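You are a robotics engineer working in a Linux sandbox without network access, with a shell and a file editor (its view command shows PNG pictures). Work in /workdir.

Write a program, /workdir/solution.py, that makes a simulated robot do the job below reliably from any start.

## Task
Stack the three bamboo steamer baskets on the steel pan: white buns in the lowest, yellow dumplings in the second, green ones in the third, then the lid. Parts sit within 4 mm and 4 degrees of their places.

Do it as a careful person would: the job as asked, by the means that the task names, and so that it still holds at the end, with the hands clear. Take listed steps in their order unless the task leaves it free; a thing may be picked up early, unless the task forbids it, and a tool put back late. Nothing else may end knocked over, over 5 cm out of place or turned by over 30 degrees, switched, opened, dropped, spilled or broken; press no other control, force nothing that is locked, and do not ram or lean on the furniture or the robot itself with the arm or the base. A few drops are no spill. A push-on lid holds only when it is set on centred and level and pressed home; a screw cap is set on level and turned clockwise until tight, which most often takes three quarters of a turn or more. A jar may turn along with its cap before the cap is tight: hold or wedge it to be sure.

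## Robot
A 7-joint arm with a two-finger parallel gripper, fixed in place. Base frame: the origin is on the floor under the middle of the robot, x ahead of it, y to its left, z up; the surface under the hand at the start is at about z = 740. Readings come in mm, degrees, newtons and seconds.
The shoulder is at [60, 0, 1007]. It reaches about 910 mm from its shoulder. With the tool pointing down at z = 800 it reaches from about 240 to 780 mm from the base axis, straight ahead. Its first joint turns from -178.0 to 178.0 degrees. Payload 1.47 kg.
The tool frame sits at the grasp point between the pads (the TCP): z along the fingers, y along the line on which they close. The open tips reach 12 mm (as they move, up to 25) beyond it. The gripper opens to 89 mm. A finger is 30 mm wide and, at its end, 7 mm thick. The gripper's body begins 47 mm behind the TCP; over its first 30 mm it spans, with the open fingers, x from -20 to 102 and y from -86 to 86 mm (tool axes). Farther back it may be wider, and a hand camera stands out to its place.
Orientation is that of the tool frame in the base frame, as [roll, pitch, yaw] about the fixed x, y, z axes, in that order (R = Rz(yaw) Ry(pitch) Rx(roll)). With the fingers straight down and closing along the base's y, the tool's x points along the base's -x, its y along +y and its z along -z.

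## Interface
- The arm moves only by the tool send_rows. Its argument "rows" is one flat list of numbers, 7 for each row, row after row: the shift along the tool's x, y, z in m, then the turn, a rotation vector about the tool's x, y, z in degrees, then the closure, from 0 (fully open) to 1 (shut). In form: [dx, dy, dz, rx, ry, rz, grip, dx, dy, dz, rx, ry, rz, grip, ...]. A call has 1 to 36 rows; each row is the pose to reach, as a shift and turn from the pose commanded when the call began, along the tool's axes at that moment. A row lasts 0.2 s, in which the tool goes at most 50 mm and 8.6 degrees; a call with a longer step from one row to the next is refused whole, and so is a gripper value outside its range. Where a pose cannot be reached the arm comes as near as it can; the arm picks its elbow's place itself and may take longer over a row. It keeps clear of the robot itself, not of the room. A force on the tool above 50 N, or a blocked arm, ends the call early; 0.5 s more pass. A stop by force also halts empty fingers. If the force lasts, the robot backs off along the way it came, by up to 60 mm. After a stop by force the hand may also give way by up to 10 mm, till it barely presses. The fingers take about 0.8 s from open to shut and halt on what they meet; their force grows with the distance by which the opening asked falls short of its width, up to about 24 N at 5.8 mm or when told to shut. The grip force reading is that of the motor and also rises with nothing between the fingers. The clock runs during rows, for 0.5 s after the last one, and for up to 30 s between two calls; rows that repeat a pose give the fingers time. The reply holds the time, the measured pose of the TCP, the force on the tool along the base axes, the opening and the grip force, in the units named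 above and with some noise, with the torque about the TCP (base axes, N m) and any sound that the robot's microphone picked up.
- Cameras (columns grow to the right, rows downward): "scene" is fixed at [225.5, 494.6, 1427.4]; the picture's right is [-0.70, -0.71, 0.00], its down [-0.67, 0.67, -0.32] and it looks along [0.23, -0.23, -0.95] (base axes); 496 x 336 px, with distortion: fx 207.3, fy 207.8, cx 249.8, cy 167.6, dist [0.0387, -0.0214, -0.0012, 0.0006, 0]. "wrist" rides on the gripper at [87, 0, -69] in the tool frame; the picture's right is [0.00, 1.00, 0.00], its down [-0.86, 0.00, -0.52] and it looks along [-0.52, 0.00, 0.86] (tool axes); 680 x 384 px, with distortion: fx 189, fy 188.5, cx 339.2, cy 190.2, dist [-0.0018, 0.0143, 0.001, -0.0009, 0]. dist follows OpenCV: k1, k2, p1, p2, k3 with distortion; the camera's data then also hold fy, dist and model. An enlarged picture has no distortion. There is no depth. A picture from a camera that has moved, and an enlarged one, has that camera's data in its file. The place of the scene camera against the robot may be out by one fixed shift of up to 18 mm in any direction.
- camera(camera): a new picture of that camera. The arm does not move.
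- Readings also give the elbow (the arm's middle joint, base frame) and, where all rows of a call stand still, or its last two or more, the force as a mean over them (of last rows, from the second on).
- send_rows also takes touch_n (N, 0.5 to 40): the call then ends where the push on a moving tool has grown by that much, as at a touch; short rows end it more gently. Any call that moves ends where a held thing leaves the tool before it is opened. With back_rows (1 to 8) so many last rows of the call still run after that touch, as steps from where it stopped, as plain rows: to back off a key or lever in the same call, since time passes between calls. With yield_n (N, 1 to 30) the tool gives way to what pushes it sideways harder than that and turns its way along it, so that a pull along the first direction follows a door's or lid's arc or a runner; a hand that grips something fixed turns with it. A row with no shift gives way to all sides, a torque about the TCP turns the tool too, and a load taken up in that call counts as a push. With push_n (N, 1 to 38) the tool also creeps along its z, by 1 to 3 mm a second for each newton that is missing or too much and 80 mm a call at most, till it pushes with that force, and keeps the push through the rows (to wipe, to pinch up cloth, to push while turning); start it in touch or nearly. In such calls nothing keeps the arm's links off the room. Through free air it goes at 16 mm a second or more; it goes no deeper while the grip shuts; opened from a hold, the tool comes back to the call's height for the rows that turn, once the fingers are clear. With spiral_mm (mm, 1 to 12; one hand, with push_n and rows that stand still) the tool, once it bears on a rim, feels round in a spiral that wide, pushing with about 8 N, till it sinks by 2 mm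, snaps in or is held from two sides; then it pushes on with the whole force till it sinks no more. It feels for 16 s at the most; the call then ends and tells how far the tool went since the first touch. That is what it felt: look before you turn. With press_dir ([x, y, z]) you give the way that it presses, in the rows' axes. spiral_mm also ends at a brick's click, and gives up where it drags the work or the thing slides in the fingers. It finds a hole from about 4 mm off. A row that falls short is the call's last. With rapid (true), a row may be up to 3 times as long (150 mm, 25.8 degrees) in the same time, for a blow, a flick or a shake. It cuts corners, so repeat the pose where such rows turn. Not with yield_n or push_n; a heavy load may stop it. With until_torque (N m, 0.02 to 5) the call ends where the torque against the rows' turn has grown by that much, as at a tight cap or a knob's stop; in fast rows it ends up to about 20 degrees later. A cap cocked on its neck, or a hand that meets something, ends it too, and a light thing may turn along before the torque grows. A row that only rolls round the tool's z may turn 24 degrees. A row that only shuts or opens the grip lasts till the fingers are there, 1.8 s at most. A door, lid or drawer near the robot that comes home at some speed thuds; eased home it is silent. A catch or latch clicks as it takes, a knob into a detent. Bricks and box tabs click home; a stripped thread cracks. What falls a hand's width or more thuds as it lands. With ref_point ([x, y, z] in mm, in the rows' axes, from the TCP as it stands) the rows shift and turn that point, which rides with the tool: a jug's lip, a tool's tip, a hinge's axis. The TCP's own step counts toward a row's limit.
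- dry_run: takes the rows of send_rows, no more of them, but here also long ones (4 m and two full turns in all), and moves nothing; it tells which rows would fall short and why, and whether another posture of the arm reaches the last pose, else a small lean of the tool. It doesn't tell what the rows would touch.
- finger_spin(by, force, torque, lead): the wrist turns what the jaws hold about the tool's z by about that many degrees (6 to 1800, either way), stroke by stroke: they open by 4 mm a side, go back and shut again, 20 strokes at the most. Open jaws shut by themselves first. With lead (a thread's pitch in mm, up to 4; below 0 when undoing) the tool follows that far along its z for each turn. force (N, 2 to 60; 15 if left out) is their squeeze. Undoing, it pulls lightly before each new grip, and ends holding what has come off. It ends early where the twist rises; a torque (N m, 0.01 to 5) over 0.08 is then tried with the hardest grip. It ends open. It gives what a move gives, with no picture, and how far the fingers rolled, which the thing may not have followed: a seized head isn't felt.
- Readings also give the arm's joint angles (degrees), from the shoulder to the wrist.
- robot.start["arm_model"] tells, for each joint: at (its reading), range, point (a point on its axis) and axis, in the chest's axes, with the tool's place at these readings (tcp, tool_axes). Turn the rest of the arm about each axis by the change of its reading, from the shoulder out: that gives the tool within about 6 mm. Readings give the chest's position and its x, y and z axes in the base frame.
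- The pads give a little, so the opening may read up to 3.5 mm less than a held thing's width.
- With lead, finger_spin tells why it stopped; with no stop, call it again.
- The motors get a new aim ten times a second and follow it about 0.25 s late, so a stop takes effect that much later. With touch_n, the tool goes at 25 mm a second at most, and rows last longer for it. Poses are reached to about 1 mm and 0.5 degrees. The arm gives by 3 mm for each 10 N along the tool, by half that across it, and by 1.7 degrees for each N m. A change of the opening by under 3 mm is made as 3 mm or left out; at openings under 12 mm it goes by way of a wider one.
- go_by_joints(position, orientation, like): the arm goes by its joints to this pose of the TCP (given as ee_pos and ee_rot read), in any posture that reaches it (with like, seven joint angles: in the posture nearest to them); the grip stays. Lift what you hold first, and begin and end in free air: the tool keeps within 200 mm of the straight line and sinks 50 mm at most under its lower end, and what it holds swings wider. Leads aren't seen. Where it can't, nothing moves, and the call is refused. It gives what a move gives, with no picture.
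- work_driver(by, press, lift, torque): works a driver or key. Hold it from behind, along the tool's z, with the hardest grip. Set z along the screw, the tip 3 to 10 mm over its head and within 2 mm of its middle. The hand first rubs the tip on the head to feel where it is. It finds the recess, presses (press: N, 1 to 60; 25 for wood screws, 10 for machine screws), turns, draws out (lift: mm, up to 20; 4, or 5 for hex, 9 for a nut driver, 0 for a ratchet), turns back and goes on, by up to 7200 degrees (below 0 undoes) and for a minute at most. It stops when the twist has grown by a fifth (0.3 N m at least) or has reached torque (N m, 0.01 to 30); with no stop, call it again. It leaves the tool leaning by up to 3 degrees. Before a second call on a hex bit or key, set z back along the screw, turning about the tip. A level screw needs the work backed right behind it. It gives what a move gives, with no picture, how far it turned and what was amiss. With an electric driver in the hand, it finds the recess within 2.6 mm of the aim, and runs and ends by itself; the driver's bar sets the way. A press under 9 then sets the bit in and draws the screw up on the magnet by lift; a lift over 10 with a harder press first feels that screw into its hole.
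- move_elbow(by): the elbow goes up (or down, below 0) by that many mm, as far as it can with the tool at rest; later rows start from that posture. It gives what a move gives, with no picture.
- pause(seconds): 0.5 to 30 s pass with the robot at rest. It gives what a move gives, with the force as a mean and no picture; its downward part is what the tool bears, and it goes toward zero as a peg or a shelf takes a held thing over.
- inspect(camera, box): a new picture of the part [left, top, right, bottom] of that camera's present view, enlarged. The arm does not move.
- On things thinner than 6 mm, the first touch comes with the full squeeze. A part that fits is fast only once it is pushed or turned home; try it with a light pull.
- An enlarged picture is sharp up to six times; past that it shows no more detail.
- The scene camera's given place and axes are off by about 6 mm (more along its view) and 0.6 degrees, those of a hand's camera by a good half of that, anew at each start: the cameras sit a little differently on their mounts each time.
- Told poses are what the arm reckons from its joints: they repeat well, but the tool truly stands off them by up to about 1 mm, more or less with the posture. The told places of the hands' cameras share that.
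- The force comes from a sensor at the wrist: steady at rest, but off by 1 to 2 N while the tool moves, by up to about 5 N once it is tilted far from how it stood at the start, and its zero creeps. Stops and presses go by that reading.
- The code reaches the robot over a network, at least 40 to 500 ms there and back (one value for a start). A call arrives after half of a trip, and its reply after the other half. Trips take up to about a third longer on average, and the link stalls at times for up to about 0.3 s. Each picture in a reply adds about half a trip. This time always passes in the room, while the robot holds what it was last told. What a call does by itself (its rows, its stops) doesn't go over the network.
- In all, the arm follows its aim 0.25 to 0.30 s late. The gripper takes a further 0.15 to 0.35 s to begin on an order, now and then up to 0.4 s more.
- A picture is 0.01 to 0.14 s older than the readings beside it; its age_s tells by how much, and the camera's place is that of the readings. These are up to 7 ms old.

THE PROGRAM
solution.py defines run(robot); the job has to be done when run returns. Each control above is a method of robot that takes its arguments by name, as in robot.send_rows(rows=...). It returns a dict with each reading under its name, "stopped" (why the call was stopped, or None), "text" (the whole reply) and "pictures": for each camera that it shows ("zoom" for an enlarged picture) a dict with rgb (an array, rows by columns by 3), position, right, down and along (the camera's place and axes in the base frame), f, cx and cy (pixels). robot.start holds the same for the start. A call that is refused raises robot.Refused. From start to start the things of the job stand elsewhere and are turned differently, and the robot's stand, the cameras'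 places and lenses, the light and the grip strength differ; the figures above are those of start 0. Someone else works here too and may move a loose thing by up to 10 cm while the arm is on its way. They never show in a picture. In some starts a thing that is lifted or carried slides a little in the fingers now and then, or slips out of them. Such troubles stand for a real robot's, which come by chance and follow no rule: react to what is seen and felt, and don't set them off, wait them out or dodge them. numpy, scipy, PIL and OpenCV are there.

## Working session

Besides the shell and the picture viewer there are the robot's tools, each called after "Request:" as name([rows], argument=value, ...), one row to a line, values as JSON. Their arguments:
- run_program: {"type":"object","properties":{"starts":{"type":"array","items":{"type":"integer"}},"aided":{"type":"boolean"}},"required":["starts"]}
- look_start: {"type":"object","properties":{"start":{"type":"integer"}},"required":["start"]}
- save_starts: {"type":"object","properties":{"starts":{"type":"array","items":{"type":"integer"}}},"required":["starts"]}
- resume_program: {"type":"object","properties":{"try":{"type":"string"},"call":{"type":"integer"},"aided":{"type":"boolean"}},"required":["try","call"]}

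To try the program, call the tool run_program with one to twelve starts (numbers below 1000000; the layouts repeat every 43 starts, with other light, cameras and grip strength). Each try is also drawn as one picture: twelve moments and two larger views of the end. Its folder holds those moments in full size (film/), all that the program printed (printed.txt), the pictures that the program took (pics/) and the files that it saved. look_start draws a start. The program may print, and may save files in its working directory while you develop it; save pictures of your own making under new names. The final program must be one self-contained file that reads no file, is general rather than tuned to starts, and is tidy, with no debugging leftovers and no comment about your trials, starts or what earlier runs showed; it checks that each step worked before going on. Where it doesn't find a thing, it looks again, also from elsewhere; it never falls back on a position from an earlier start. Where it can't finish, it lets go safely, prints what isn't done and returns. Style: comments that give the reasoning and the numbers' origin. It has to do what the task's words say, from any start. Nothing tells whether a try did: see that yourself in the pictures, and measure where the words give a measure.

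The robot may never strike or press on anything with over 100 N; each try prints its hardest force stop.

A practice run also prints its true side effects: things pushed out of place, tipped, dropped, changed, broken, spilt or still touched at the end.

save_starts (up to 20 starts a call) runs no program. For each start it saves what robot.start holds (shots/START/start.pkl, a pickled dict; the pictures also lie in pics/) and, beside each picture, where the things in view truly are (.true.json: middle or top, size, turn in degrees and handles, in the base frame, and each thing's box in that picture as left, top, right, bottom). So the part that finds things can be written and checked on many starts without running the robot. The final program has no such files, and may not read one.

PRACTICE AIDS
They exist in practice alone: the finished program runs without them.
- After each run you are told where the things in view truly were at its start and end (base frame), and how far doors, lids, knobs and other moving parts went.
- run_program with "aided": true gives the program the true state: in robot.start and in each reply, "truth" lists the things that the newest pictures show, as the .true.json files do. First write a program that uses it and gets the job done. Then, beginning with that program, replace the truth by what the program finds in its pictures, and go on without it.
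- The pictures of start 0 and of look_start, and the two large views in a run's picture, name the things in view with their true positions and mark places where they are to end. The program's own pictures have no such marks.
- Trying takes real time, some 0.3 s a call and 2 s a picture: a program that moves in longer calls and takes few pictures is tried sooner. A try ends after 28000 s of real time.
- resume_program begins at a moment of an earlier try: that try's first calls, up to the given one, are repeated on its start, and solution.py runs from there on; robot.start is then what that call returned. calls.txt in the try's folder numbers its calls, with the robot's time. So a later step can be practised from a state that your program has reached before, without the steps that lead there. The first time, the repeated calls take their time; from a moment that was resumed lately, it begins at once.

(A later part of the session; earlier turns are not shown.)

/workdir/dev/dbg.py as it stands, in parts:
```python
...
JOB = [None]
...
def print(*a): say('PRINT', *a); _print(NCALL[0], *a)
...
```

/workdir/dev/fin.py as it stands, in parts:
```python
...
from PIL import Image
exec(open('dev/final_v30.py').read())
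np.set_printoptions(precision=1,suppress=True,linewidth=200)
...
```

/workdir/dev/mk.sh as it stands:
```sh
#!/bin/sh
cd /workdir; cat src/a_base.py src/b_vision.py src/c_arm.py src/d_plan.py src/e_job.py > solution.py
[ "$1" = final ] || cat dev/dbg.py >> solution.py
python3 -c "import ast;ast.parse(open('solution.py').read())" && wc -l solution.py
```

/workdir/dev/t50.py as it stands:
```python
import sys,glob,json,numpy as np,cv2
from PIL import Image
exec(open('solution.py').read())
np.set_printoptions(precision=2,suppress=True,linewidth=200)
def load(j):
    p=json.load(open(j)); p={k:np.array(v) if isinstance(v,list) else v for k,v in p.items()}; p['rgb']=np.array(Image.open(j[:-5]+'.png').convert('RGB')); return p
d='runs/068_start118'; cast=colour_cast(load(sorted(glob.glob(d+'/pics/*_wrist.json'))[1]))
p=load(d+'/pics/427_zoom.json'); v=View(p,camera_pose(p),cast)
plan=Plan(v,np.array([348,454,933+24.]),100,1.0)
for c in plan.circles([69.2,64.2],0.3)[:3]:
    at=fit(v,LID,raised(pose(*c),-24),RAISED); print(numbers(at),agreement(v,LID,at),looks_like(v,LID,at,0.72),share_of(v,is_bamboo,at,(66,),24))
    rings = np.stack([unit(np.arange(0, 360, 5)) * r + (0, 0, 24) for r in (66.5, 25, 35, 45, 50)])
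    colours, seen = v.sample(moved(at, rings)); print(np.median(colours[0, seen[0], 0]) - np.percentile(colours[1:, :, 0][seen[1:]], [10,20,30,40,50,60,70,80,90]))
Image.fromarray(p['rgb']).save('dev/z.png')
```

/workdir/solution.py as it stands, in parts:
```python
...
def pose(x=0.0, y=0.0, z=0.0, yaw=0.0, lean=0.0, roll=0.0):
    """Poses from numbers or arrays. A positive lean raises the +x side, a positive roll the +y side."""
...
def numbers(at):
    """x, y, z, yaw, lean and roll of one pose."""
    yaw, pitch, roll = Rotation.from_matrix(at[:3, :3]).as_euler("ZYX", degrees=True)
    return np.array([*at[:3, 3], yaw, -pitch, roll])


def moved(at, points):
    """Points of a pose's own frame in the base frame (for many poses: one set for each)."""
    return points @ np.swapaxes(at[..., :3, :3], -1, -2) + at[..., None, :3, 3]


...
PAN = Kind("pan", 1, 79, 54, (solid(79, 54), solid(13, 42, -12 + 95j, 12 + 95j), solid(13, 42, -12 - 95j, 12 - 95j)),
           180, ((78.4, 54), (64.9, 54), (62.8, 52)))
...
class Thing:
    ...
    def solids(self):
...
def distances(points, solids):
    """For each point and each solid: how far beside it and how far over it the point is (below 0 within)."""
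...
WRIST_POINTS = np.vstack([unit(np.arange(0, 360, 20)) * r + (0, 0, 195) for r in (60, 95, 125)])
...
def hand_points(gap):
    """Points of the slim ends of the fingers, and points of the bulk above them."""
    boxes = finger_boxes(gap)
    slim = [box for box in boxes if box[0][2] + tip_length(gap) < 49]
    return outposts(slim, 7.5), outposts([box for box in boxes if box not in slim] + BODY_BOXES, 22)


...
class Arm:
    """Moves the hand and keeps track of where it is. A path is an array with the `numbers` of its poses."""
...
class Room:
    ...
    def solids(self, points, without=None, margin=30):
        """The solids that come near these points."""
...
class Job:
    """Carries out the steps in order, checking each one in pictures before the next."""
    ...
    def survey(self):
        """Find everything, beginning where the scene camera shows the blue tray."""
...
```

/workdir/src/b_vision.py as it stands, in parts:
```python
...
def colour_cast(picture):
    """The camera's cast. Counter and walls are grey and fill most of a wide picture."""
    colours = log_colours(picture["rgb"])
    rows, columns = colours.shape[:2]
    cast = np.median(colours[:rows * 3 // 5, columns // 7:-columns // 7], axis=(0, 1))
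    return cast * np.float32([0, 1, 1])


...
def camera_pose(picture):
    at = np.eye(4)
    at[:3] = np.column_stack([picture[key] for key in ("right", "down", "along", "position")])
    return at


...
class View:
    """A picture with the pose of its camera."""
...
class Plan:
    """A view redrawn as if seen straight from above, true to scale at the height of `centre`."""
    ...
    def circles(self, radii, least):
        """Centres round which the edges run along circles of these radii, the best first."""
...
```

```bash
cd /workdir && cp -r src dev/src_v31 && cp solution.py dev/final_v31.py && sed -i 's/final_v30/final_v31/' dev/fin.py && python3 dev/fin.py 069 && python3 -c "
from PIL import Image
im=Image.open('dev/z.png'); im.resize((im.width*2//3,im.height*2//3)).save('dev/z.png')"
```

```text
069_start121 | call 164 n=3 1.0 0.6 1.8 | call 280 n=4 1.7 1.2 2.1 0.5 | call 369 n=3 0.6/-0deg 0.5/-0deg 1.8/1deg
069_start122 | call 159 n=3 1.2 1.1 1.0 | call 275 n=4 1.4 1.2 0.8 1.2 | call 364 n=3 0.4/1deg 1.3/1deg 0.7/1deg
069_start123 | call 205 n=3 0.8 1.2 0.8 | call 349 n=4 1.1 0.6 0.6 0.1 | call 438 n=3 1.1/1deg 0.3/0deg 1.6/-0deg
069_start124 | call 187 n=3 1.7 1.0 0.5 | call 310 n=4 0.8 1.0 1.5 1.1 | call 407 n=3 0.6/-0deg 0.9/1deg 1.6/0deg
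069_start125 | call 211 n=3 1.6 0.8 0.6 | call 325 n=4 1.7 0.6 1.8 1.8 | call 415 n=3 0.7/-0deg 0.6/1deg 1.3/-0deg
069_start126 | call 193 n=3 1.1 1.5 0.6 | call 307 n=4 0.6 0.2 1.3 0.9 | call 427 n=3 0.4/1deg 1.8/-0deg 1.2/-0deg
069_start127 | call 176 n=3 1.0 1.3 0.8 | call 299 n=4 1.1 0.4 0.6 0.4 | call 388 n=3 0.2/-0deg 1.1/1deg 1.0/0deg
069_start128 | call 192 n=3 1.1 1.0 2.4 | call 317 n=4 0.5 1.3 1.6 1.3 | call 413 n=3 0.1/1deg 0.4/1deg 0.4/-0deg
069_start129 | call 189 n=3 0.6 1.1 1.0 | call 305 n=4 0.4 0.9 1.1 0.4 | call 394 n=3 1.6/1deg 1.3/0deg 1.6/0deg
069_start130 | call 223 n=3 1.0 1.9 0.4 | call 337 n=4 1.2 0.5 1.0 0.2 | call 433 n=3 0.9/-0deg 1.8/-0deg 1.9/0deg
069_start131 | call 218 n=3 0.6 1.3 1.0 | call 333 n=4 0.5 0.3 0.4 1.3 | call 422 n=3 0.1/-1deg 1.2/-1deg 1.3/-1deg
```

View /workdir/dev/z.png

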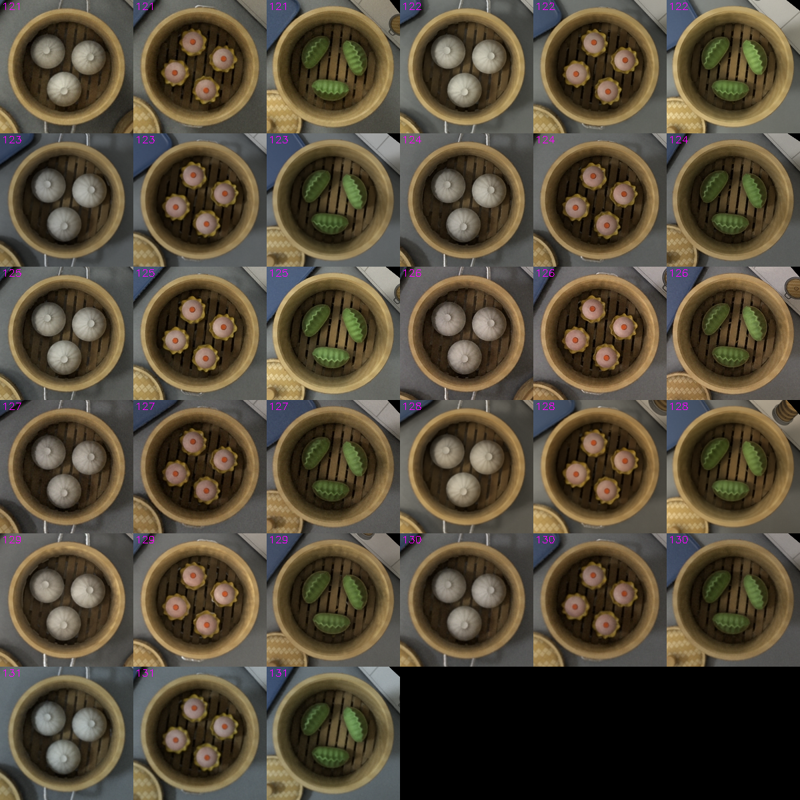

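Request:
run_program(starts=[132,133,134,135,136,137,138,139,140,141,142])

```text
start 132: the program ran to its end; ended at 921 s after 408 calls; force stops 0; side effects: none; picture: runs/070_start132/film.png
truly, at the start (base frame, mm): steel steamer pan middle [525.0, 419.0, 767.0], turned -7.0 degrees; bamboo basket middle [510.0, 165.0, 768.0], turned -49.0 degrees; pork bun middle [328.0, 645.0, 759.0], turned -53.0 degrees; pork bun middle [418.0, 560.0, 759.0], turned -41.0 degrees; pork bun middle [344.0, 571.0, 759.0], turned -29.0 degrees; bamboo basket middle [663.0, 288.0, 768.0], turned -20.0 degrees; open dumpling middle [273.0, 587.0, 760.0], turned -53.0 degrees; open dumpling middle [363.0, 502.0, 760.0], turned -41.0 degrees; open dumpling middle [227.0, 541.0, 760.0], turned -29.0 degrees; open dumpling middle [293.0, 518.0, 760.0], turned -17.0 degrees; bamboo basket middle [704.0, 107.0, 768.0], turned 5.0 degrees; crescent dumpling middle [306.0, 452.0, 758.0], turned -53.0 degrees; crescent dumpling middle [193.0, 478.0, 758.0], turned -41.0 degrees; crescent dumpling middle [252.0, 417.0, 758.0], turned -29.0 degrees; woven steamer lid middle [382.0, 309.0, 766.0], turned 136.0 degrees; blue dim sum tray middle [301.0, 526.0, 746.0], turned -43.0 degrees
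truly, at the end (base frame, mm): steel steamer pan middle [542.0, 443.0, 767.0], turned -5.0 degrees; bamboo basket middle [541.0, 443.0, 912.0], turned -5.0 degrees; bamboo basket middle [542.0, 443.0, 814.0], turned -4.0 degrees; bamboo basket middle [541.0, 442.0, 863.0], turned -5.0 degrees; woven steamer lid middle [542.0, 444.0, 959.0], turned 174.0 degrees; dim sum leaflet middle [649.0, 634.0, 873.0], turned -43.0 degrees; blue dim sum tray middle [301.0, 526.0, 746.0], turned -43.0 degrees
white bun: it did not show in the fingers; trying again
Done: the steamer is stacked and closed.

start 133: the program ran to its end; ended at 728 s after 356 calls; force stops 0; side effects: none; picture: runs/070_start133/film.png
truly, at the start (base frame, mm): steel steamer pan middle [454.0, 489.0, 767.0], turned -7.0 degrees; bamboo basket middle [442.0, 237.0, 768.0], turned -41.0 degrees; pork bun middle [294.0, 728.0, 759.0], turned -63.0 degrees; pork bun middle [368.0, 629.0, 759.0], turned -51.0 degrees; pork bun middle [296.0, 653.0, 759.0], turned -39.0 degrees; bamboo basket middle [596.0, 357.0, 768.0], turned -23.0 degrees; open dumpling middle [229.0, 681.0, 760.0], turned -63.0 degrees; open dumpling middle [303.0, 581.0, 760.0], turned -51.0 degrees; open dumpling middle [176.0, 643.0, 760.0], turned -39.0 degrees; open dumpling middle [237.0, 609.0, 760.0], turned -27.0 degrees; bamboo basket middle [689.0, 177.0, 768.0], turned 64.0 degrees; crescent dumpling middle [238.0, 541.0, 758.0], turned -63.0 degrees; crescent dumpling middle [132.0, 587.0, 758.0], turned -51.0 degrees; crescent dumpling middle [180.0, 516.0, 758.0], turned -39.0 degrees; woven steamer lid middle [310.0, 367.0, 766.0], turned 139.0 degrees; blue dim sum tray middle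 [246.0, 616.0, 746.0], turned -53.0 degrees
truly, at the end (base frame, mm): steel steamer pan middle [454.0, 489.0, 767.0], turned -7.0 degrees; woven steamer lid middle [454.0, 491.0, 959.0], turned 173.0 degrees; dim sum leaflet middle [652.0, 648.0, 873.0], turned -44.0 degrees; blue dim sum tray middle [246.0, 616.0, 746.0], turned -53.0 degrees
Done: the steamer is stacked and closed.

start 134: the program ran to its end; ended at 863 s after 463 calls; force stops 0; side effects: none; picture: runs/070_start134/film.png
truly, at the start (base frame, mm): steel steamer pan middle [419.0, 383.0, 767.0], turned -7.0 degrees; bamboo basket middle [422.0, 139.0, 768.0], turned -45.0 degrees; pork bun middle [216.0, 635.0, 759.0], turned -53.0 degrees; pork bun middle [307.0, 551.0, 759.0], turned -41.0 degrees; pork bun middle [232.0, 562.0, 759.0], turned -29.0 degrees; bamboo basket middle [556.0, 252.0, 768.0], turned -20.0 degrees; open dumpling middle [162.0, 576.0, 760.0], turned -53.0 degrees; open dumpling middle [253.0, 492.0, 760.0], turned -41.0 degrees; open dumpling middle [116.0, 530.0, 760.0], turned -29.0 degrees; open dumpling middle [182.0, 507.0, 760.0], turned -17.0 degrees; bamboo basket middle [625.0, 29.0, 768.0], turned 135.0 degrees; crescent dumpling middle [196.0, 441.0, 758.0], turned -53.0 degrees; crescent dumpling middle [83.0, 466.0, 758.0], turned -41.0 degrees; crescent dumpling middle [143.0, 405.0, 758.0], turned -29.0 degrees; woven steamer lid middle [259.0, 292.0, 766.0], turned 136.0 degrees; blue dim sum tray middle [190.0, 516.0, 746.0], turned -43.0 degrees
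truly, at the end (base frame, mm): steel steamer pan middle [419.0, 383.0, 767.0], turned -7.0 degrees; bamboo basket middle [418.0, 383.0, 912.0], turned -8.0 degrees; bamboo basket middle [419.0, 383.0, 863.0], turned -7.0 degrees; bamboo basket middle [420.0, 384.0, 814.0], turned 173.0 degrees; woven steamer lid middle [419.0, 384.0, 959.0], turned 173.0 degrees; dim sum leaflet middle [566.0, 568.0, 873.0], turned -47.0 degrees; blue dim sum tray middle [190.0, 516.0, 746.0], turned -43.0 degrees
yellow dumpling: the fingers met something on the way down; trying again
Done: the steamer is stacked and closed.

start 135: the program ran to its end; ended at 755 s after 369 calls; force stops 0; side effects: none; picture: runs/070_start135/film.png
truly, at the start (base frame, mm): steel steamer pan middle [560.0, 454.0, 767.0], turned -7.0 degrees; bamboo basket middle [561.0, 190.0, 768.0], turned -43.0 degrees; pork bun middle [360.0, 666.0, 759.0], turned -60.0 degrees; pork bun middle [439.0, 570.0, 759.0], turned -48.0 degrees; pork bun middle [366.0, 591.0, 759.0], turned -36.0 degrees; bamboo basket middle [701.0, 328.0, 768.0], turned -25.0 degrees; open dumpling middle [298.0, 615.0, 760.0], turned -60.0 degrees; open dumpling middle [377.0, 519.0, 760.0], turned -48.0 degrees; open dumpling middle [247.0, 575.0, 760.0], turned -36.0 degrees; open dumpling middle [309.0, 543.0, 760.0], turned -24.0 degrees; bamboo basket middle [756.0, 125.0, 768.0], turned -141.0 degrees; crescent dumpling middle [314.0, 476.0, 758.0], turned -60.0 degrees; crescent dumpling middle [206.0, 516.0, 758.0], turned -48.0 degrees; crescent dumpling middle [257.0, 448.0, 758.0], turned -36.0 degrees; woven steamer lid middle [450.0, 307.0, 766.0], turned 138.0 degrees; red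 gift box right front ear middle [24.0, 685.0, 741.0], turned to -0.0 degrees (shut 90.0, open 0.0)
truly, at the end (base frame, mm): steel steamer pan middle [560.0, 454.0, 767.0], turned -7.0 degrees; bamboo basket middle [561.0, 454.0, 912.0], turned -7.0 degrees; bamboo basket middle [560.0, 453.0, 814.0], turned -7.0 degrees; bamboo basket middle [560.0, 453.0, 863.0], turned -8.0 degrees; woven steamer lid middle [560.0, 454.0, 959.0], turned 173.0 degrees; dim sum leaflet middle [727.0, 625.0, 873.0], turned -48.0 degrees; blue dim sum tray middle [318.0, 551.0, 746.0], turned -50.0 degrees
truly, parts that move: red gift box right front ear turns from 90 (shut) to 0 (open) degrees: -0 at the start, -0 to -0 on the way, -0 at the end
Done: the steamer is stacked and closed.

start 136: the program ran to its end; ended at 909 s after 379 calls; force stops 0; side effects: none; picture: runs/070_start136/film.png
truly, at the start (base frame, mm): steel steamer pan middle [489.0, 313.0, 767.0], turned -7.0 degrees; bamboo basket middle [512.0, 76.0, 768.0], turned -44.0 degrees; pork bun middle [265.0, 547.0, 759.0], turned -55.0 degrees; pork bun middle [353.0, 460.0, 759.0], turned -43.0 degrees; pork bun middle [279.0, 473.0, 759.0], turned -31.0 degrees; bamboo basket middle [663.0, 175.0, 768.0], turned -144.0 degrees; open dumpling middle [209.0, 491.0, 760.0], turned -55.0 degrees; open dumpling middle [296.0, 403.0, 760.0], turned -43.0 degrees; open dumpling middle [161.0, 446.0, 760.0], turned -31.0 degrees; open dumpling middle [226.0, 421.0, 760.0], turned -19.0 degrees; bamboo basket middle [655.0, -70.0, 768.0], turned -42.0 degrees; crescent dumpling middle [238.0, 354.0, 758.0], turned -55.0 degrees; crescent dumpling middle [126.0, 384.0, 758.0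], turned -43.0 degrees; crescent dumpling middle [184.0, 321.0, 758.0], turned -31.0 degrees; woven steamer lid middle [313.0, 223.0, 766.0], turned 134.0 degrees; dim sum leaflet middle [741.0, 399.0, 873.0], turned -47.0 degrees
truly, at the end (base frame, mm): steel steamer pan middle [489.0, 313.0, 767.0], turned -7.0 degrees; bamboo basket middle [490.0, 313.0, 912.0], turned -8.0 degrees; bamboo basket middle [489.0, 314.0, 814.0], turned 172.0 degrees; bamboo basket middle [489.0, 313.0, 863.0], turned -7.0 degrees; woven steamer lid middle [491.0, 314.0, 959.0], turned 172.0 degrees; blue dim sum tray middle [235.0, 429.0, 746.0], turned -45.0 degrees; dim sum leaflet middle [741.0, 399.0, 873.0], turned -47.0 degrees
Done: the steamer is stacked and closed.

start 137: the program ran to its end; ended at 699 s after 370 calls; force stops 0; side effects: none; picture: runs/070_start137/film.png
truly, at the start (base frame, mm): steel steamer pan middle [419.0, 383.0, 767.0], turned -7.0 degrees; bamboo basket middle [422.0, 139.0, 768.0], turned -45.0 degrees; pork bun middle [225.0, 597.0, 759.0], turned -53.0 degrees; pork bun middle [315.0, 512.0, 759.0], turned -41.0 degrees; pork bun middle [241.0, 523.0, 759.0], turned -29.0 degrees; bamboo basket middle [556.0, 252.0, 768.0], turned -20.0 degrees; open dumpling middle [170.0, 539.0, 760.0], turned -53.0 degrees; open dumpling middle [260.0, 454.0, 760.0], turned -41.0 degrees; open dumpling middle [124.0, 493.0, 760.0], turned -29.0 degrees; open dumpling middle [190.0, 469.0, 760.0], turned -17.0 degrees; bamboo basket middle [604.0, 82.0, 768.0], turned 3.0 degrees; crescent dumpling middle [203.0, 403.0, 758.0], turned -53.0 degrees; crescent dumpling middle [91.0, 430.0, 758.0], turned -41.0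 degrees; crescent dumpling middle [150.0, 368.0, 758.0], turned -29.0 degrees; woven steamer lid middle [274.0, 264.0, 766.0], turned 126.0 degrees; blue dim sum tray middle [198.0, 478.0, 746.0], turned -43.0 degrees
truly, at the end (base frame, mm): steel steamer pan middle [419.0, 383.0, 767.0], turned -7.0 degrees; bamboo basket middle [421.0, 383.0, 912.0], turned -9.0 degrees; bamboo basket middle [419.0, 383.0, 814.0], turned -7.0 degrees; bamboo basket middle [420.0, 383.0, 863.0], turned -8.0 degrees; woven steamer lid middle [421.0, 384.0, 959.0], turned 172.0 degrees; blue dim sum tray middle [198.0, 478.0, 746.0], turned -43.0 degrees; dim sum leaflet middle [660.0, 498.0, 873.0], turned -46.0 degrees
basket: it is no longer where it was; trying again
Done: the steamer is stacked and closed.

start 138: the program ran to its end; ended at 786 s after 368 calls; force stops 0; side effects: none; picture: runs/070_start138/film.png
truly, at the start (base frame, mm): steel steamer pan middle [419.0, 454.0, 767.0], turned -7.0 degrees; bamboo basket middle [425.0, 188.0, 768.0], turned -47.0 degrees; pork bun middle [243.0, 661.0, 759.0], turned -70.0 degrees; pork bun middle [305.0, 553.0, 759.0], turned -58.0 degrees; pork bun middle [237.0, 585.0, 759.0], turned -46.0 degrees; bamboo basket middle [563.0, 312.0, 768.0], turned -10.0 degrees; open dumpling middle [174.0, 621.0, 760.0], turned -70.0 degrees; open dumpling middle [236.0, 513.0, 760.0], turned -58.0 degrees; open dumpling middle [116.0, 590.0, 760.0], turned -46.0 degrees; open dumpling middle [173.0, 549.0, 760.0], turned -34.0 degrees; bamboo basket middle [644.0, 112.0, 768.0], turned 51.0 degrees; crescent dumpling middle [166.0, 481.0, 758.0], turned -70.0 degrees; crescent dumpling middle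 [66.0, 539.0, 758.0], turned -58.0 degrees; crescent dumpling middle [105.0, 463.0, 758.0], turned -46.0 degrees; woven steamer lid middle [289.0, 324.0, 766.0], turned 142.0 degrees; dim sum leaflet middle [598.0, 632.0, 873.0], turned -47.0 degrees
truly, at the end (base frame, mm): steel steamer pan middle [419.0, 454.0, 767.0], turned -7.0 degrees; bamboo basket middle [418.0, 455.0, 912.0], turned -7.0 degrees; bamboo basket middle [418.0, 456.0, 863.0], turned -7.0 degrees; bamboo basket middle [418.0, 455.0, 814.0], turned 172.0 degrees; woven steamer lid middle [419.0, 454.0, 959.0], turned 175.0 degrees; dim sum leaflet middle [598.0, 632.0, 873.0], turned -47.0 degrees; blue dim sum tray middle [183.0, 555.0, 746.0], turned -60.0 degrees
Done: the steamer is stacked and closed.

start 139: the program ran to its end; ended at 799 s after 374 calls; force stops 0; side effects: none; picture: runs/070_start139/film.png
truly, at the start (base frame, mm): steel steamer pan middle [454.0, 489.0, 767.0], turned -7.0 degrees; bamboo basket middle [442.0, 242.0, 768.0], turned -43.0 degrees; pork bun middle [236.0, 734.0, 759.0], turned -41.0 degrees; pork bun middle [342.0, 670.0, 759.0], turned -29.0 degrees; pork bun middle [266.0, 665.0, 759.0], turned -17.0 degrees; bamboo basket middle [607.0, 372.0, 768.0], turned -19.0 degrees; open dumpling middle [194.0, 665.0, 760.0], turned -41.0 degrees; open dumpling middle [301.0, 601.0, 760.0], turned -29.0 degrees; open dumpling middle [159.0, 611.0, 760.0], turned -17.0 degrees; open dumpling middle [228.0, 602.0, 760.0], turned -5.0 degrees; bamboo basket middle [687.0, 187.0, 768.0], turned -135.0 degrees; crescent dumpling middle [255.0, 540.0, 758.0], turned -41.0 degrees; crescent dumpling middle [140.0, 542.0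, 758.0], turned -29.0 degrees; crescent dumpling middle [211.0, 494.0, 758.0], turned -17.0 degrees; woven steamer lid middle [317.0, 352.0, 766.0], turned 135.0 degrees; red gift box right front ear middle [-82.0, 720.0, 741.0], turned to -0.0 degrees (shut 90.0, open 0.0)
truly, at the end (base frame, mm): steel steamer pan middle [454.0, 489.0, 767.0], turned -7.0 degrees; bamboo basket middle [454.0, 490.0, 912.0], turned -7.0 degrees; bamboo basket middle [455.0, 489.0, 814.0], turned -7.0 degrees; bamboo basket middle [454.0, 490.0, 863.0], turned 173.0 degrees; woven steamer lid middle [454.0, 490.0, 959.0], turned 173.0 degrees; dim sum leaflet middle [679.0, 622.0, 873.0], turned -46.0 degrees; blue dim sum tray middle [235.0, 612.0, 746.0], turned -31.0 degrees
truly, parts that move: red gift box right front ear turns from 90 (shut) to 0 (open) degrees: -0 at the start, -0 to -0 on the way, -0 at the end
Done: the steamer is stacked and closed.

start 140: the program ran to its end; ended at 735 s after 400 calls; force stops 0; side effects: none; picture: runs/070_start140/film.png
truly, at the start (base frame, mm): steel steamer pan middle [383.0, 419.0, 767.0], turned -7.0 degrees; bamboo basket middle [375.0, 164.0, 768.0], turned -44.0 degrees; pork bun middle [226.0, 660.0, 759.0], turned -68.0 degrees; pork bun middle [292.0, 556.0, 759.0], turned -56.0 degrees; pork bun middle [223.0, 585.0, 759.0], turned -44.0 degrees; bamboo basket middle [532.0, 270.0, 768.0], turned -13.0 degrees; open dumpling middle [158.0, 617.0, 760.0], turned -68.0 degrees; open dumpling middle [225.0, 513.0, 760.0], turned -56.0 degrees; open dumpling middle [102.0, 584.0, 760.0], turned -44.0 degrees; open dumpling middle [160.0, 545.0, 760.0], turned -32.0 degrees;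 bamboo basket middle [629.0, 105.0, 768.0], turned -49.0 degrees; crescent dumpling middle [157.0, 478.0, 758.0], turned -68.0 degrees; crescent dumpling middle [54.0, 531.0, 758.0], turned -56.0 degrees; crescent dumpling middle [97.0, 457.0, 758.0], turned -44.0 degrees; woven steamer lid middle [246.0, 280.0, 766.0], turned 134.0 degrees; blue dim sum tray middle [170.0, 552.0, 746.0], turned -58.0 degrees
truly, at the end (base frame, mm): steel steamer pan middle [383.0, 419.0, 767.0], turned -7.0 degrees; bamboo basket middle [384.0, 419.0, 912.0], turned -6.0 degrees; bamboo basket middle [383.0, 420.0, 863.0], turned -6.0 degrees; bamboo basket middle [383.0, 419.0, 814.0], turned -7.0 degrees; woven steamer lid middle [383.0, 418.0, 959.0], turned 173.0 degrees; dim sum leaflet middle [564.0, 567.0, 873.0], turned -46.0 degrees; blue dim sum tray middle [170.0, 552.0, 746.0], turned -58.0 degrees
yellow dumpling: it is no longer where it was; trying again
Done: the steamer is stacked and closed.

start 141: the program ran to its end; ended at 830 s after 386 calls; force stops 0; side effects: none; picture: runs/070_start141/film.png
truly, at the start (base frame, mm): steel steamer pan middle [525.0, 419.0, 767.0], turned -7.0 degrees; bamboo basket middle [528.0, 175.0, 768.0], turned -45.0 degrees; pork bun middle [342.0, 617.0, 759.0], turned -66.0 degrees; pork bun middle [412.0, 515.0, 759.0], turned -54.0 degrees; pork bun middle [342.0, 542.0, 759.0], turned -42.0 degrees; bamboo basket middle [663.0, 288.0, 768.0], turned -20.0 degrees; open dumpling middle [276.0, 572.0, 760.0], turned -66.0 degrees; open dumpling middle [346.0, 470.0, 760.0], turned -54.0 degrees; open dumpling middle [221.0, 537.0, 760.0], turned -42.0 degrees; open dumpling middle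 [280.0, 500.0, 760.0], turned -30.0 degrees; bamboo basket middle [707.0, 112.0, 768.0], turned 8.0 degrees; crescent dumpling middle [279.0, 433.0, 758.0], turned -66.0 degrees; crescent dumpling middle [175.0, 483.0, 758.0], turned -54.0 degrees; crescent dumpling middle [219.0, 410.0, 758.0], turned -42.0 degrees; woven steamer lid middle [412.0, 280.0, 766.0], turned 136.0 degrees; blue dim sum tray middle [290.0, 507.0, 746.0], turned -56.0 degrees
truly, at the end (base frame, mm): steel steamer pan middle [525.0, 419.0, 767.0], turned -7.0 degrees; bamboo basket middle [524.0, 419.0, 912.0], turned -7.0 degrees; bamboo basket middle [524.0, 418.0, 814.0], turned -6.0 degrees; bamboo basket middle [525.0, 419.0, 863.0], turned -7.0 degrees; woven steamer lid middle [525.0, 420.0, 959.0], turned 173.0 degrees; dim sum leaflet middle [690.0, 592.0, 873.0], turned -47.0 degrees; blue dim sum tray middle [290.0, 507.0, 746.0], turned -56.0 degrees
white bun: stopped in row 8: the held thing left the tool; the commanded pose is now the measured one; trying again
Done: the steamer is stacked and closed.

start 142: the program ran to its end; ended at 807 s after 350 calls; force stops 0; side effects: none; picture: runs/070_start142/film.png
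truly, at the start (base frame, mm): steel steamer pan middle [525.0, 419.0, 767.0], turned -7.0 degrees; bamboo basket middle [542.0, 151.0, 768.0], turned -47.0 degrees; pork bun middle [364.0, 636.0, 759.0], turned -61.0 degrees; pork bun middle [442.0, 540.0, 759.0], turned -49.0 degrees; pork bun middle [370.0, 561.0, 759.0], turned -37.0 degrees; bamboo basket middle [663.0, 288.0, 768.0], turned -20.0 degrees; open dumpling middle [302.0, 586.0, 760.0], turned -61.0 degrees; open dumpling middle [380.0, 490.0, 760.0], turned -49.0 degrees; open dumpling middle [250.0, 546.0, 760.0], turned -37.0 degrees; open dumpling middle [313.0, 514.0, 760.0], turned -25.0 degrees; bamboo basket middle [702.0, 45.0, 768.0], turned 17.0 degrees; crescent dumpling middle [317.0, 447.0, 758.0], turned -61.0 degrees; crescent dumpling middle [209.0, 488.0, 758.0], turned -49.0 degrees; crescent dumpling middle [259.0, 419.0, 758.0], turned -37.0 degrees; woven steamer lid middle [386.0, 285.0, 766.0], turned 134.0 degrees; blue dim sum tray middle [322.0, 522.0, 746.0], turned -51.0 degrees
truly, at the end (base frame, mm): steel steamer pan middle [525.0, 419.0, 767.0], turned -7.0 degrees; bamboo basket middle [525.0, 420.0, 912.0], turned -7.0 degrees; bamboo basket middle [525.0, 418.0, 814.0], turned -7.0 degrees; bamboo basket middle [525.0, 419.0, 863.0], turned -8.0 degrees; woven steamer lid middle [525.0, 418.0, 959.0], turned 173.0 degrees; blue dim sum tray middle [322.0, 522.0, 746.0], turned -51.0 degrees; dim sum leaflet middle [635.0, 647.0, 873.0], turned -44.0 degrees
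Done: the steamer is stacked and closed.
```

```bash
cd /workdir && python3 dev/fin.py 070 && python3 -c "
from PIL import Image
im=Image.open('dev/z.png'); im.resize((im.width*2//3,im.height*2//3)).save('dev/z.png')"
```

```text
070_start132 | call 235 n=3 1.7 1.4 1.2 | call 356 n=4 2.1 0.9 1.8 0.7 | call 445 n=3 2.2/2deg 3.2/4deg 1.2/3deg
070_start133 | call 186 n=3 1.1 1.2 0.6 | call 299 n=4 1.0 0.3 1.0 0.2 | call 388 n=3 1.2/1deg 1.1/1deg 0.3/0deg
070_start134 | call 252 n=3 1.1 0.7 1.4 | call 404 n=4 1.5 0.6 1.2 1.4 | call 499 n=3 1.5/-0deg 0.7/-1deg 1.2/2deg
070_start135 | call 198 n=3 0.8 1.6 1.3 | call 314 n=4 1.0 1.6 1.1 0.9 | call 403 n=3 0.6/0deg 0.6/1deg 0.4/2deg
070_start136 | call 212 n=3 1.4 0.8 1.1 | call 326 n=4 1.0 1.0 0.8 1.6 | call 415 n=3 1.4/1deg 1.4/0deg 2.5/1deg
070_start137 | call 193 n=3 1.8 1.6 0.6 | call 306 n=4 1.1 0.9 0.6 0.7 | call 403 n=3 0.7/-0deg 1.2/1deg 1.8/1deg
070_start138 | call 191 n=3 1.3 1.7 1.9 | call 305 n=4 0.6 0.3 1.1 1.1 | call 402 n=3 1.5/0deg 2.0/0deg 1.4/1deg
070_start139 | call 197 n=3 0.7 1.8 0.0 | call 311 n=4 0.4 1.0 0.2 0.2 | call 408 n=3 0.8/1deg 1.7/2deg 0.7/2deg
070_start140 | call 206 n=3 1.4 1.1 0.5 | call 334 n=4 0.8 0.7 0.4 1.6 | call 430 n=3 0.8/1deg 1.0/1deg 0.4/1deg
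070_start141 | call 202 n=3 1.3 0.9 0.9 | call 332 n=4 1.0 0.4 1.1 1.3 | call 420 n=3 0.6/1deg 0.8/0deg 1.2/1deg
070_start142 | call 176 n=3 0.4 1.4 0.8 | call 294 n=4 0.7 0.4 1.5 0.4 | call 384 n=3 1.4/0deg 1.5/1deg 1.1/1deg
```

View /workdir/dev/z.png

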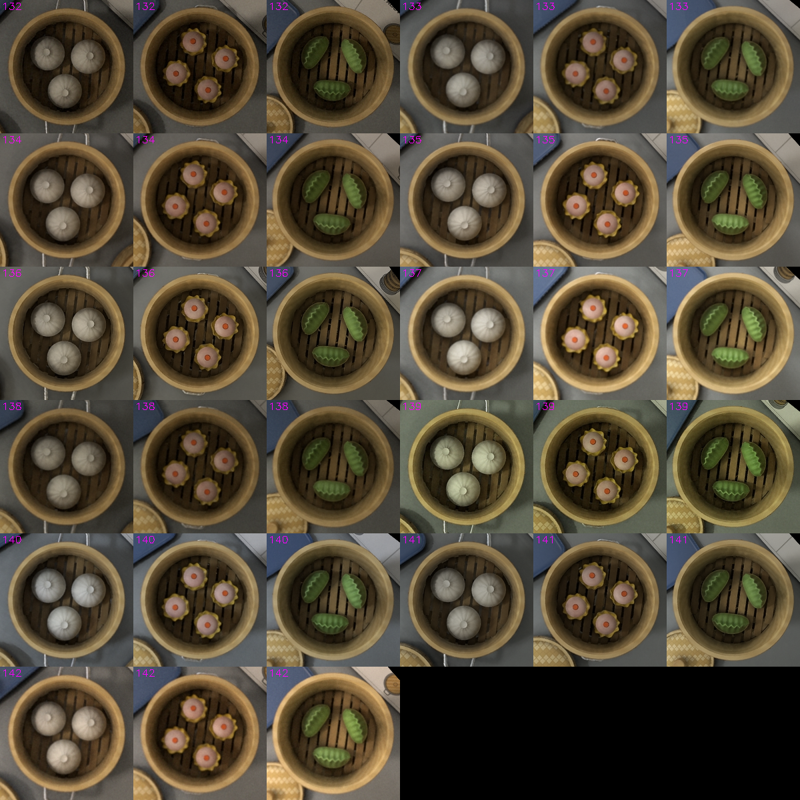

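```bash
cd /workdir && cat > dev/t56.py <<'E'
import sys,glob,json,numpy as np
from PIL import Image,ImageDraw
d,lo,hi=sys.argv[1],int(sys.argv[2]),int(sys.argv[3])
fs=[f for f in sorted(glob.glob(f'runs/{d}/pics/*.png')) if lo<=int(f.split('/')[-1][:3])<=hi][:32]
W=Image.new('RGB',(1280,90*((len(fs)+7)//8)))
for i,f in enumerate(fs):
    im=Image.open(f).convert('RGB'); im.thumbnail((160,90)); ImageDraw.Draw(im).text((2,2),f.split('/')[-1][:3],fill=(255,0,255)); W.paste(im,(160*(i%8),90*(i//8)))
W.save(sys.argv[4])
E
python3 dev/t56.py 070_start132 30 235 dev/a.png; python3 dev/t56.py 070_start134 265 404 dev/b.png; python3 dev/t56.py 069_start123 75 205 dev/c.png;  python3 dev/t56.py 070_start141 75 202 dev/d.png; python3 -c "
from PIL import Image
ims=[Image.open(f'dev/{n}.png') for n in 'abcd']; W=Image.new('RGB',(1280,sum(i.height+8 for i in ims)),'white'); y=0
for i in ims: W.paste(i,(0,y)); y+=i.height+8
W.save('dev/z.png')"
```

```text
(no output)
```

View /workdir/dev/z.png

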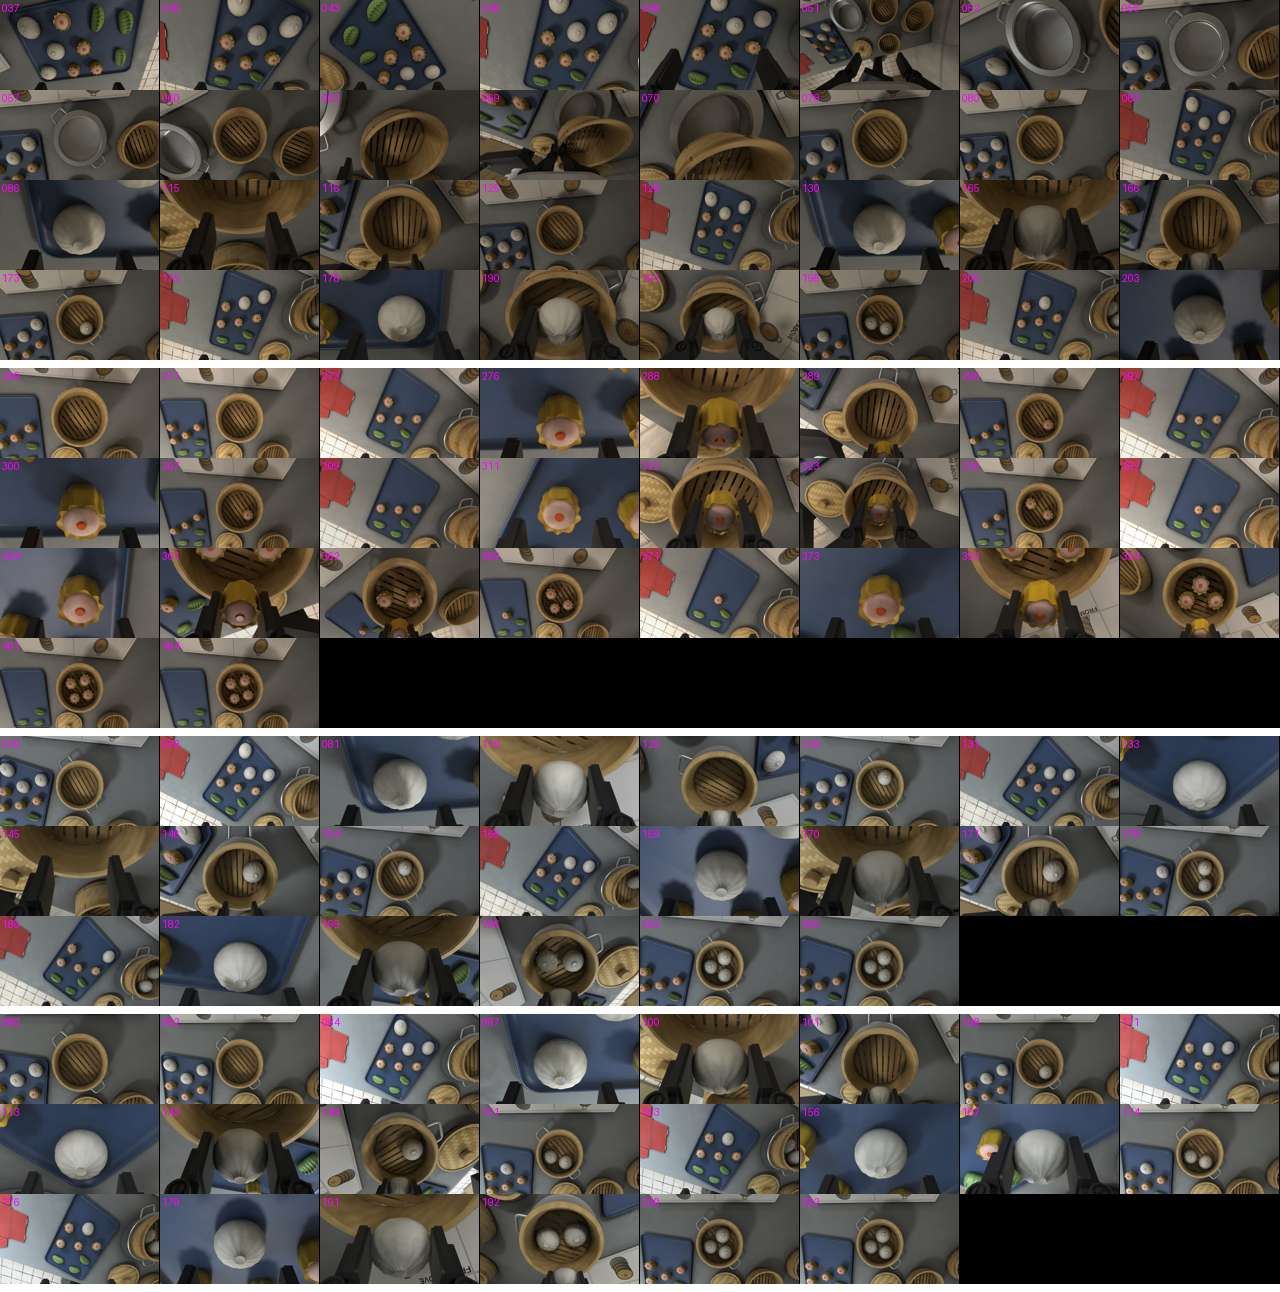

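```bash
cd /workdir && cat > dev/t57.py <<'E'
exec(open('dev/t50.py').read().split("d='runs")[0])
d='runs/070_start132'; cast=colour_cast(load(sorted(glob.glob(d+'/pics/*_wrist.json'))[1]))
for j in sorted(glob.glob(d+'/pics/*.json')):
    if int(j.split('/')[-1][:3])>58 or 'scene' in j: continue
    p=load(j); v=View(p,camera_pose(p),cast); c=Plan(v,np.array([530,430,794.]),140,1.0).circles([78.4,64.9],0.3)
    print(j.split('/')[-1][:-5],p['position'].round(),c[0][:2] if len(c) else '')
E
python3 dev/t57.py; sed -n 18,48p runs/070_start132/calls.txt | tr '\n' ';'; ls runs/070_start132/film; python3 -c "
from PIL import Image; import glob
fs=sorted(glob.glob('runs/070_start132/film/*.png'))[:4]; ims=[Image.open(f).convert('RGB') for f in fs]; w,h=320,217
W=Image.new('RGB',(4*w,h)); [W.paste(i.resize((w,h)),(w*k,0)) for k,i in enumerate(ims)]; W.save('dev/z.png')"
```

```text
000_wrist [ 278.  374. 1132.] [520. 415.]
002_wrist [ 302.  514. 1060.] [524. 421.]
003_zoom [ 302.  514. 1060.] [524. 420.]
005_zoom [ 302.  514. 1060.] [522. 421.]
006_zoom [ 302.  514. 1060.] 
007_zoom [ 302.  514. 1060.] [621. 312.]
008_zoom [ 302.  514. 1060.] [524. 420.]
012_zoom [338. 472. 960.] 
015_zoom [319. 621. 960.] 
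018_zoom [200. 530. 960.] 
021_zoom [ 318.  620. 1060.] [489. 455.]
023_zoom [ 301.  578. 1014.] 
026_wrist [ 610.  353. 1064.] [525. 422.]
027_zoom [ 610.  353. 1064.] [402. 309.]
028_zoom [ 610.  353. 1064.] 
029_zoom [ 610.  353. 1064.] 
037_zoom [338. 473. 960.] 
040_zoom [319. 621. 959.] 
043_zoom [200. 530. 960.] 
046_zoom [ 319.  621. 1060.] 
048_zoom [ 301.  579. 1013.] 
051_wrist [ 558.  259. 1063.] [542. 446.]
052_zoom [ 558.  259. 1063.] [543. 446.]
055_zoom [543. 445. 988.] [542. 446.]
057_zoom [ 541.  446. 1130.] [542. 446.]
18 38.1 s inspect;19 42.2 s send_rows;20 42.6 s camera;21 43.9 s inspect;22 44.8 s inspect;23 45.5 s inspect;24 48.9 s send_rows;25 56.1 s send_rows;26 58.7 s send_rows;27 63.4 s send_rows;28 63.8 s inspect;29 69.2 s send_rows;30 69.7 s inspect;31 75.0 s send_rows;32 75.4 s inspect;33 80.8 s send_rows;34 81.3 s inspect;35 84.1 s send_rows;36 84.5 s inspect;37 88.7 s send_rows;38 89.1 s camera;39 90.0 s inspect;40 93.8 s send_rows;41 94.2 s inspect;42 98.0 s send_rows;43 98.4 s inspect;44 101.6 s send_rows;45 102.0 s inspect;46 105.3 s send_rows;47 105.8 s inspect;48 107.8 s send_rows;00_0s.png
01_42s.png
02_81s.png
03_108s.png
04_157s.png
05_218s.png
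06_309s.png
07_425s.png
08_596s.png
09_703s.png
10_824s.png
11_921s.png
```

View /workdir/dev/z.png

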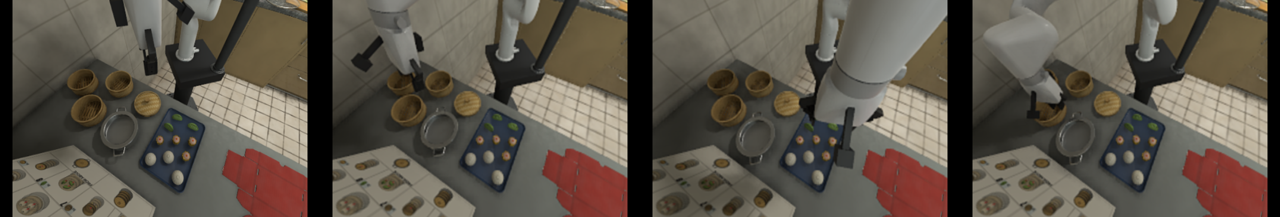

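```bash
cd /workdir && sh dev/mk.sh && cat >> solution.py <<'E'

def build(s):
    JOB[0] = s; s.survey()
Job.build = build
_send = Arm.send
def send(s, poses, **o):
    r = _send(s, poses, **o)
    if 19 <= NCALL[0] <= 30:
        pts = np.vstack([moved(poses, p).reshape(-1, 3) for p in hand_points(max(s.gap, s.asked_gap))] + [moved(poses, WRIST_POINTS).reshape(-1, 3)])
        d = np.maximum(*distances(pts, Thing(PAN, pose(525, 419, 740, -7)).solids())).min()
        _print(NCALL[0], 'hand', numbers(s.measured)[:4], 'least room to pan %.0f' % d, s.reply['force'], s.reply['stopped'], [t['centre'] for t in TRUTH[0] or [] if 'pan' in t['name']])
    return r
Arm.send = send
E
```

```text
1872 solution.py
```

Request:
run_program(starts=[132], aided=true)

```text
start 132: the program ran to its end; ended at 94 s after 40 calls; force stops 0; side effects: none; picture: runs/071_start132/film.png
truly, at the start (base frame, mm): steel steamer pan middle [525.0, 419.0, 767.0], turned -7.0 degrees; bamboo basket middle [510.0, 165.0, 768.0], turned -49.0 degrees; pork bun middle [328.0, 645.0, 759.0], turned -53.0 degrees; pork bun middle [418.0, 560.0, 759.0], turned -41.0 degrees; pork bun middle [344.0, 571.0, 759.0], turned -29.0 degrees; bamboo basket middle [663.0, 288.0, 768.0], turned -20.0 degrees; open dumpling middle [273.0, 587.0, 760.0], turned -53.0 degrees; open dumpling middle [363.0, 502.0, 760.0], turned -41.0 degrees; open dumpling middle [227.0, 541.0, 760.0], turned -29.0 degrees; open dumpling middle [293.0, 518.0, 760.0], turned -17.0 degrees; bamboo basket middle [704.0, 107.0, 768.0], turned 5.0 degrees; crescent dumpling middle [306.0, 452.0, 758.0], turned -53.0 degrees; crescent dumpling middle [193.0, 478.0, 758.0], turned -41.0 degrees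; crescent dumpling middle [252.0, 417.0, 758.0], turned -29.0 degrees; woven steamer lid middle [382.0, 309.0, 766.0], turned 136.0 degrees; blue dim sum tray middle [301.0, 526.0, 746.0], turned -43.0 degrees
truly, at the end (base frame, mm): steel steamer pan middle [525.0, 419.0, 767.0], turned -7.0 degrees; bamboo basket middle [510.0, 165.0, 768.0], turned -49.0 degrees; pork bun middle [328.0, 645.0, 759.0], turned -53.0 degrees; pork bun middle [418.0, 560.0, 759.0], turned -41.0 degrees; pork bun middle [344.0, 571.0, 759.0], turned -29.0 degrees; bamboo basket middle [663.0, 288.0, 768.0], turned -20.0 degrees; open dumpling middle [273.0, 587.0, 760.0], turned -53.0 degrees; open dumpling middle [363.0, 502.0, 760.0], turned -41.0 degrees; open dumpling middle [227.0, 541.0, 760.0], turned -29.0 degrees; open dumpling middle [293.0, 518.0, 760.0], turned -17.0 degrees; bamboo basket middle [704.0, 107.0, 768.0], turned 5.0 degrees; crescent dumpling middle [306.0, 452.0, 758.0], turned -53.0 degrees; crescent dumpling middle [193.0, 478.0, 758.0], turned -41.0 degrees; crescent dumpling middle [252.0, 417.0, 758.0], turned -29.0 degrees; woven steamer lid middle [382.0, 309.0, 766.0], turned 136.0 degrees; blue dim sum tray middle [301.0, 526.0, 746.0], turned -43.0 degrees
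19 hand [555.7 317.4 975.2  32.4] least room to pan 107 [-0.4, 0.0, -0.5] None [[525.0, 419.0, 767.0]]
24 hand [393.2 412.8 827.4  51.1] least room to pan 20 [0.2, -0.2, -0.1] None [[525.0, 419.0, 767.0]]
25 hand [393.8 412.1 764.9  51. ] least room to pan 10 [-0.1, -0.3, 0.5] stopped in row 32: the force on the tool changed by as much as was asked; the commanded pose now lies on the row's line, as far along as the tool got [[525.0, 419.0, 767.0]]
26 hand [392.9 411.9 826.9  51. ] least room to pan 11 [0.0, -0.3, -0.1] None [[525.0, 419.0, 767.0]]
27 hand [286.6 541.5 889.8 -52.5] least room to pan 22 [0.0, -0.3, 0.0] None [[525.0, 419.0, 767.0]]
29 hand [286.7 541.6 889.4  67.2] least room to pan 129 [-0.1, -0.3, 0.0] None [[525.0, 419.0, 767.0]]
40 Done: the steamer is stacked and closed.
calls 40 pics 22 real 46 cpu 6
```

```bash
cd /workdir && sh dev/mk.sh final && cmp solution.py dev/final_v31.py && echo same && wc -l solution.py && ls
```

```text
1799 solution.py
same
1799 solution.py
dev
pics
runs
shots
solution.py
src
start0
```

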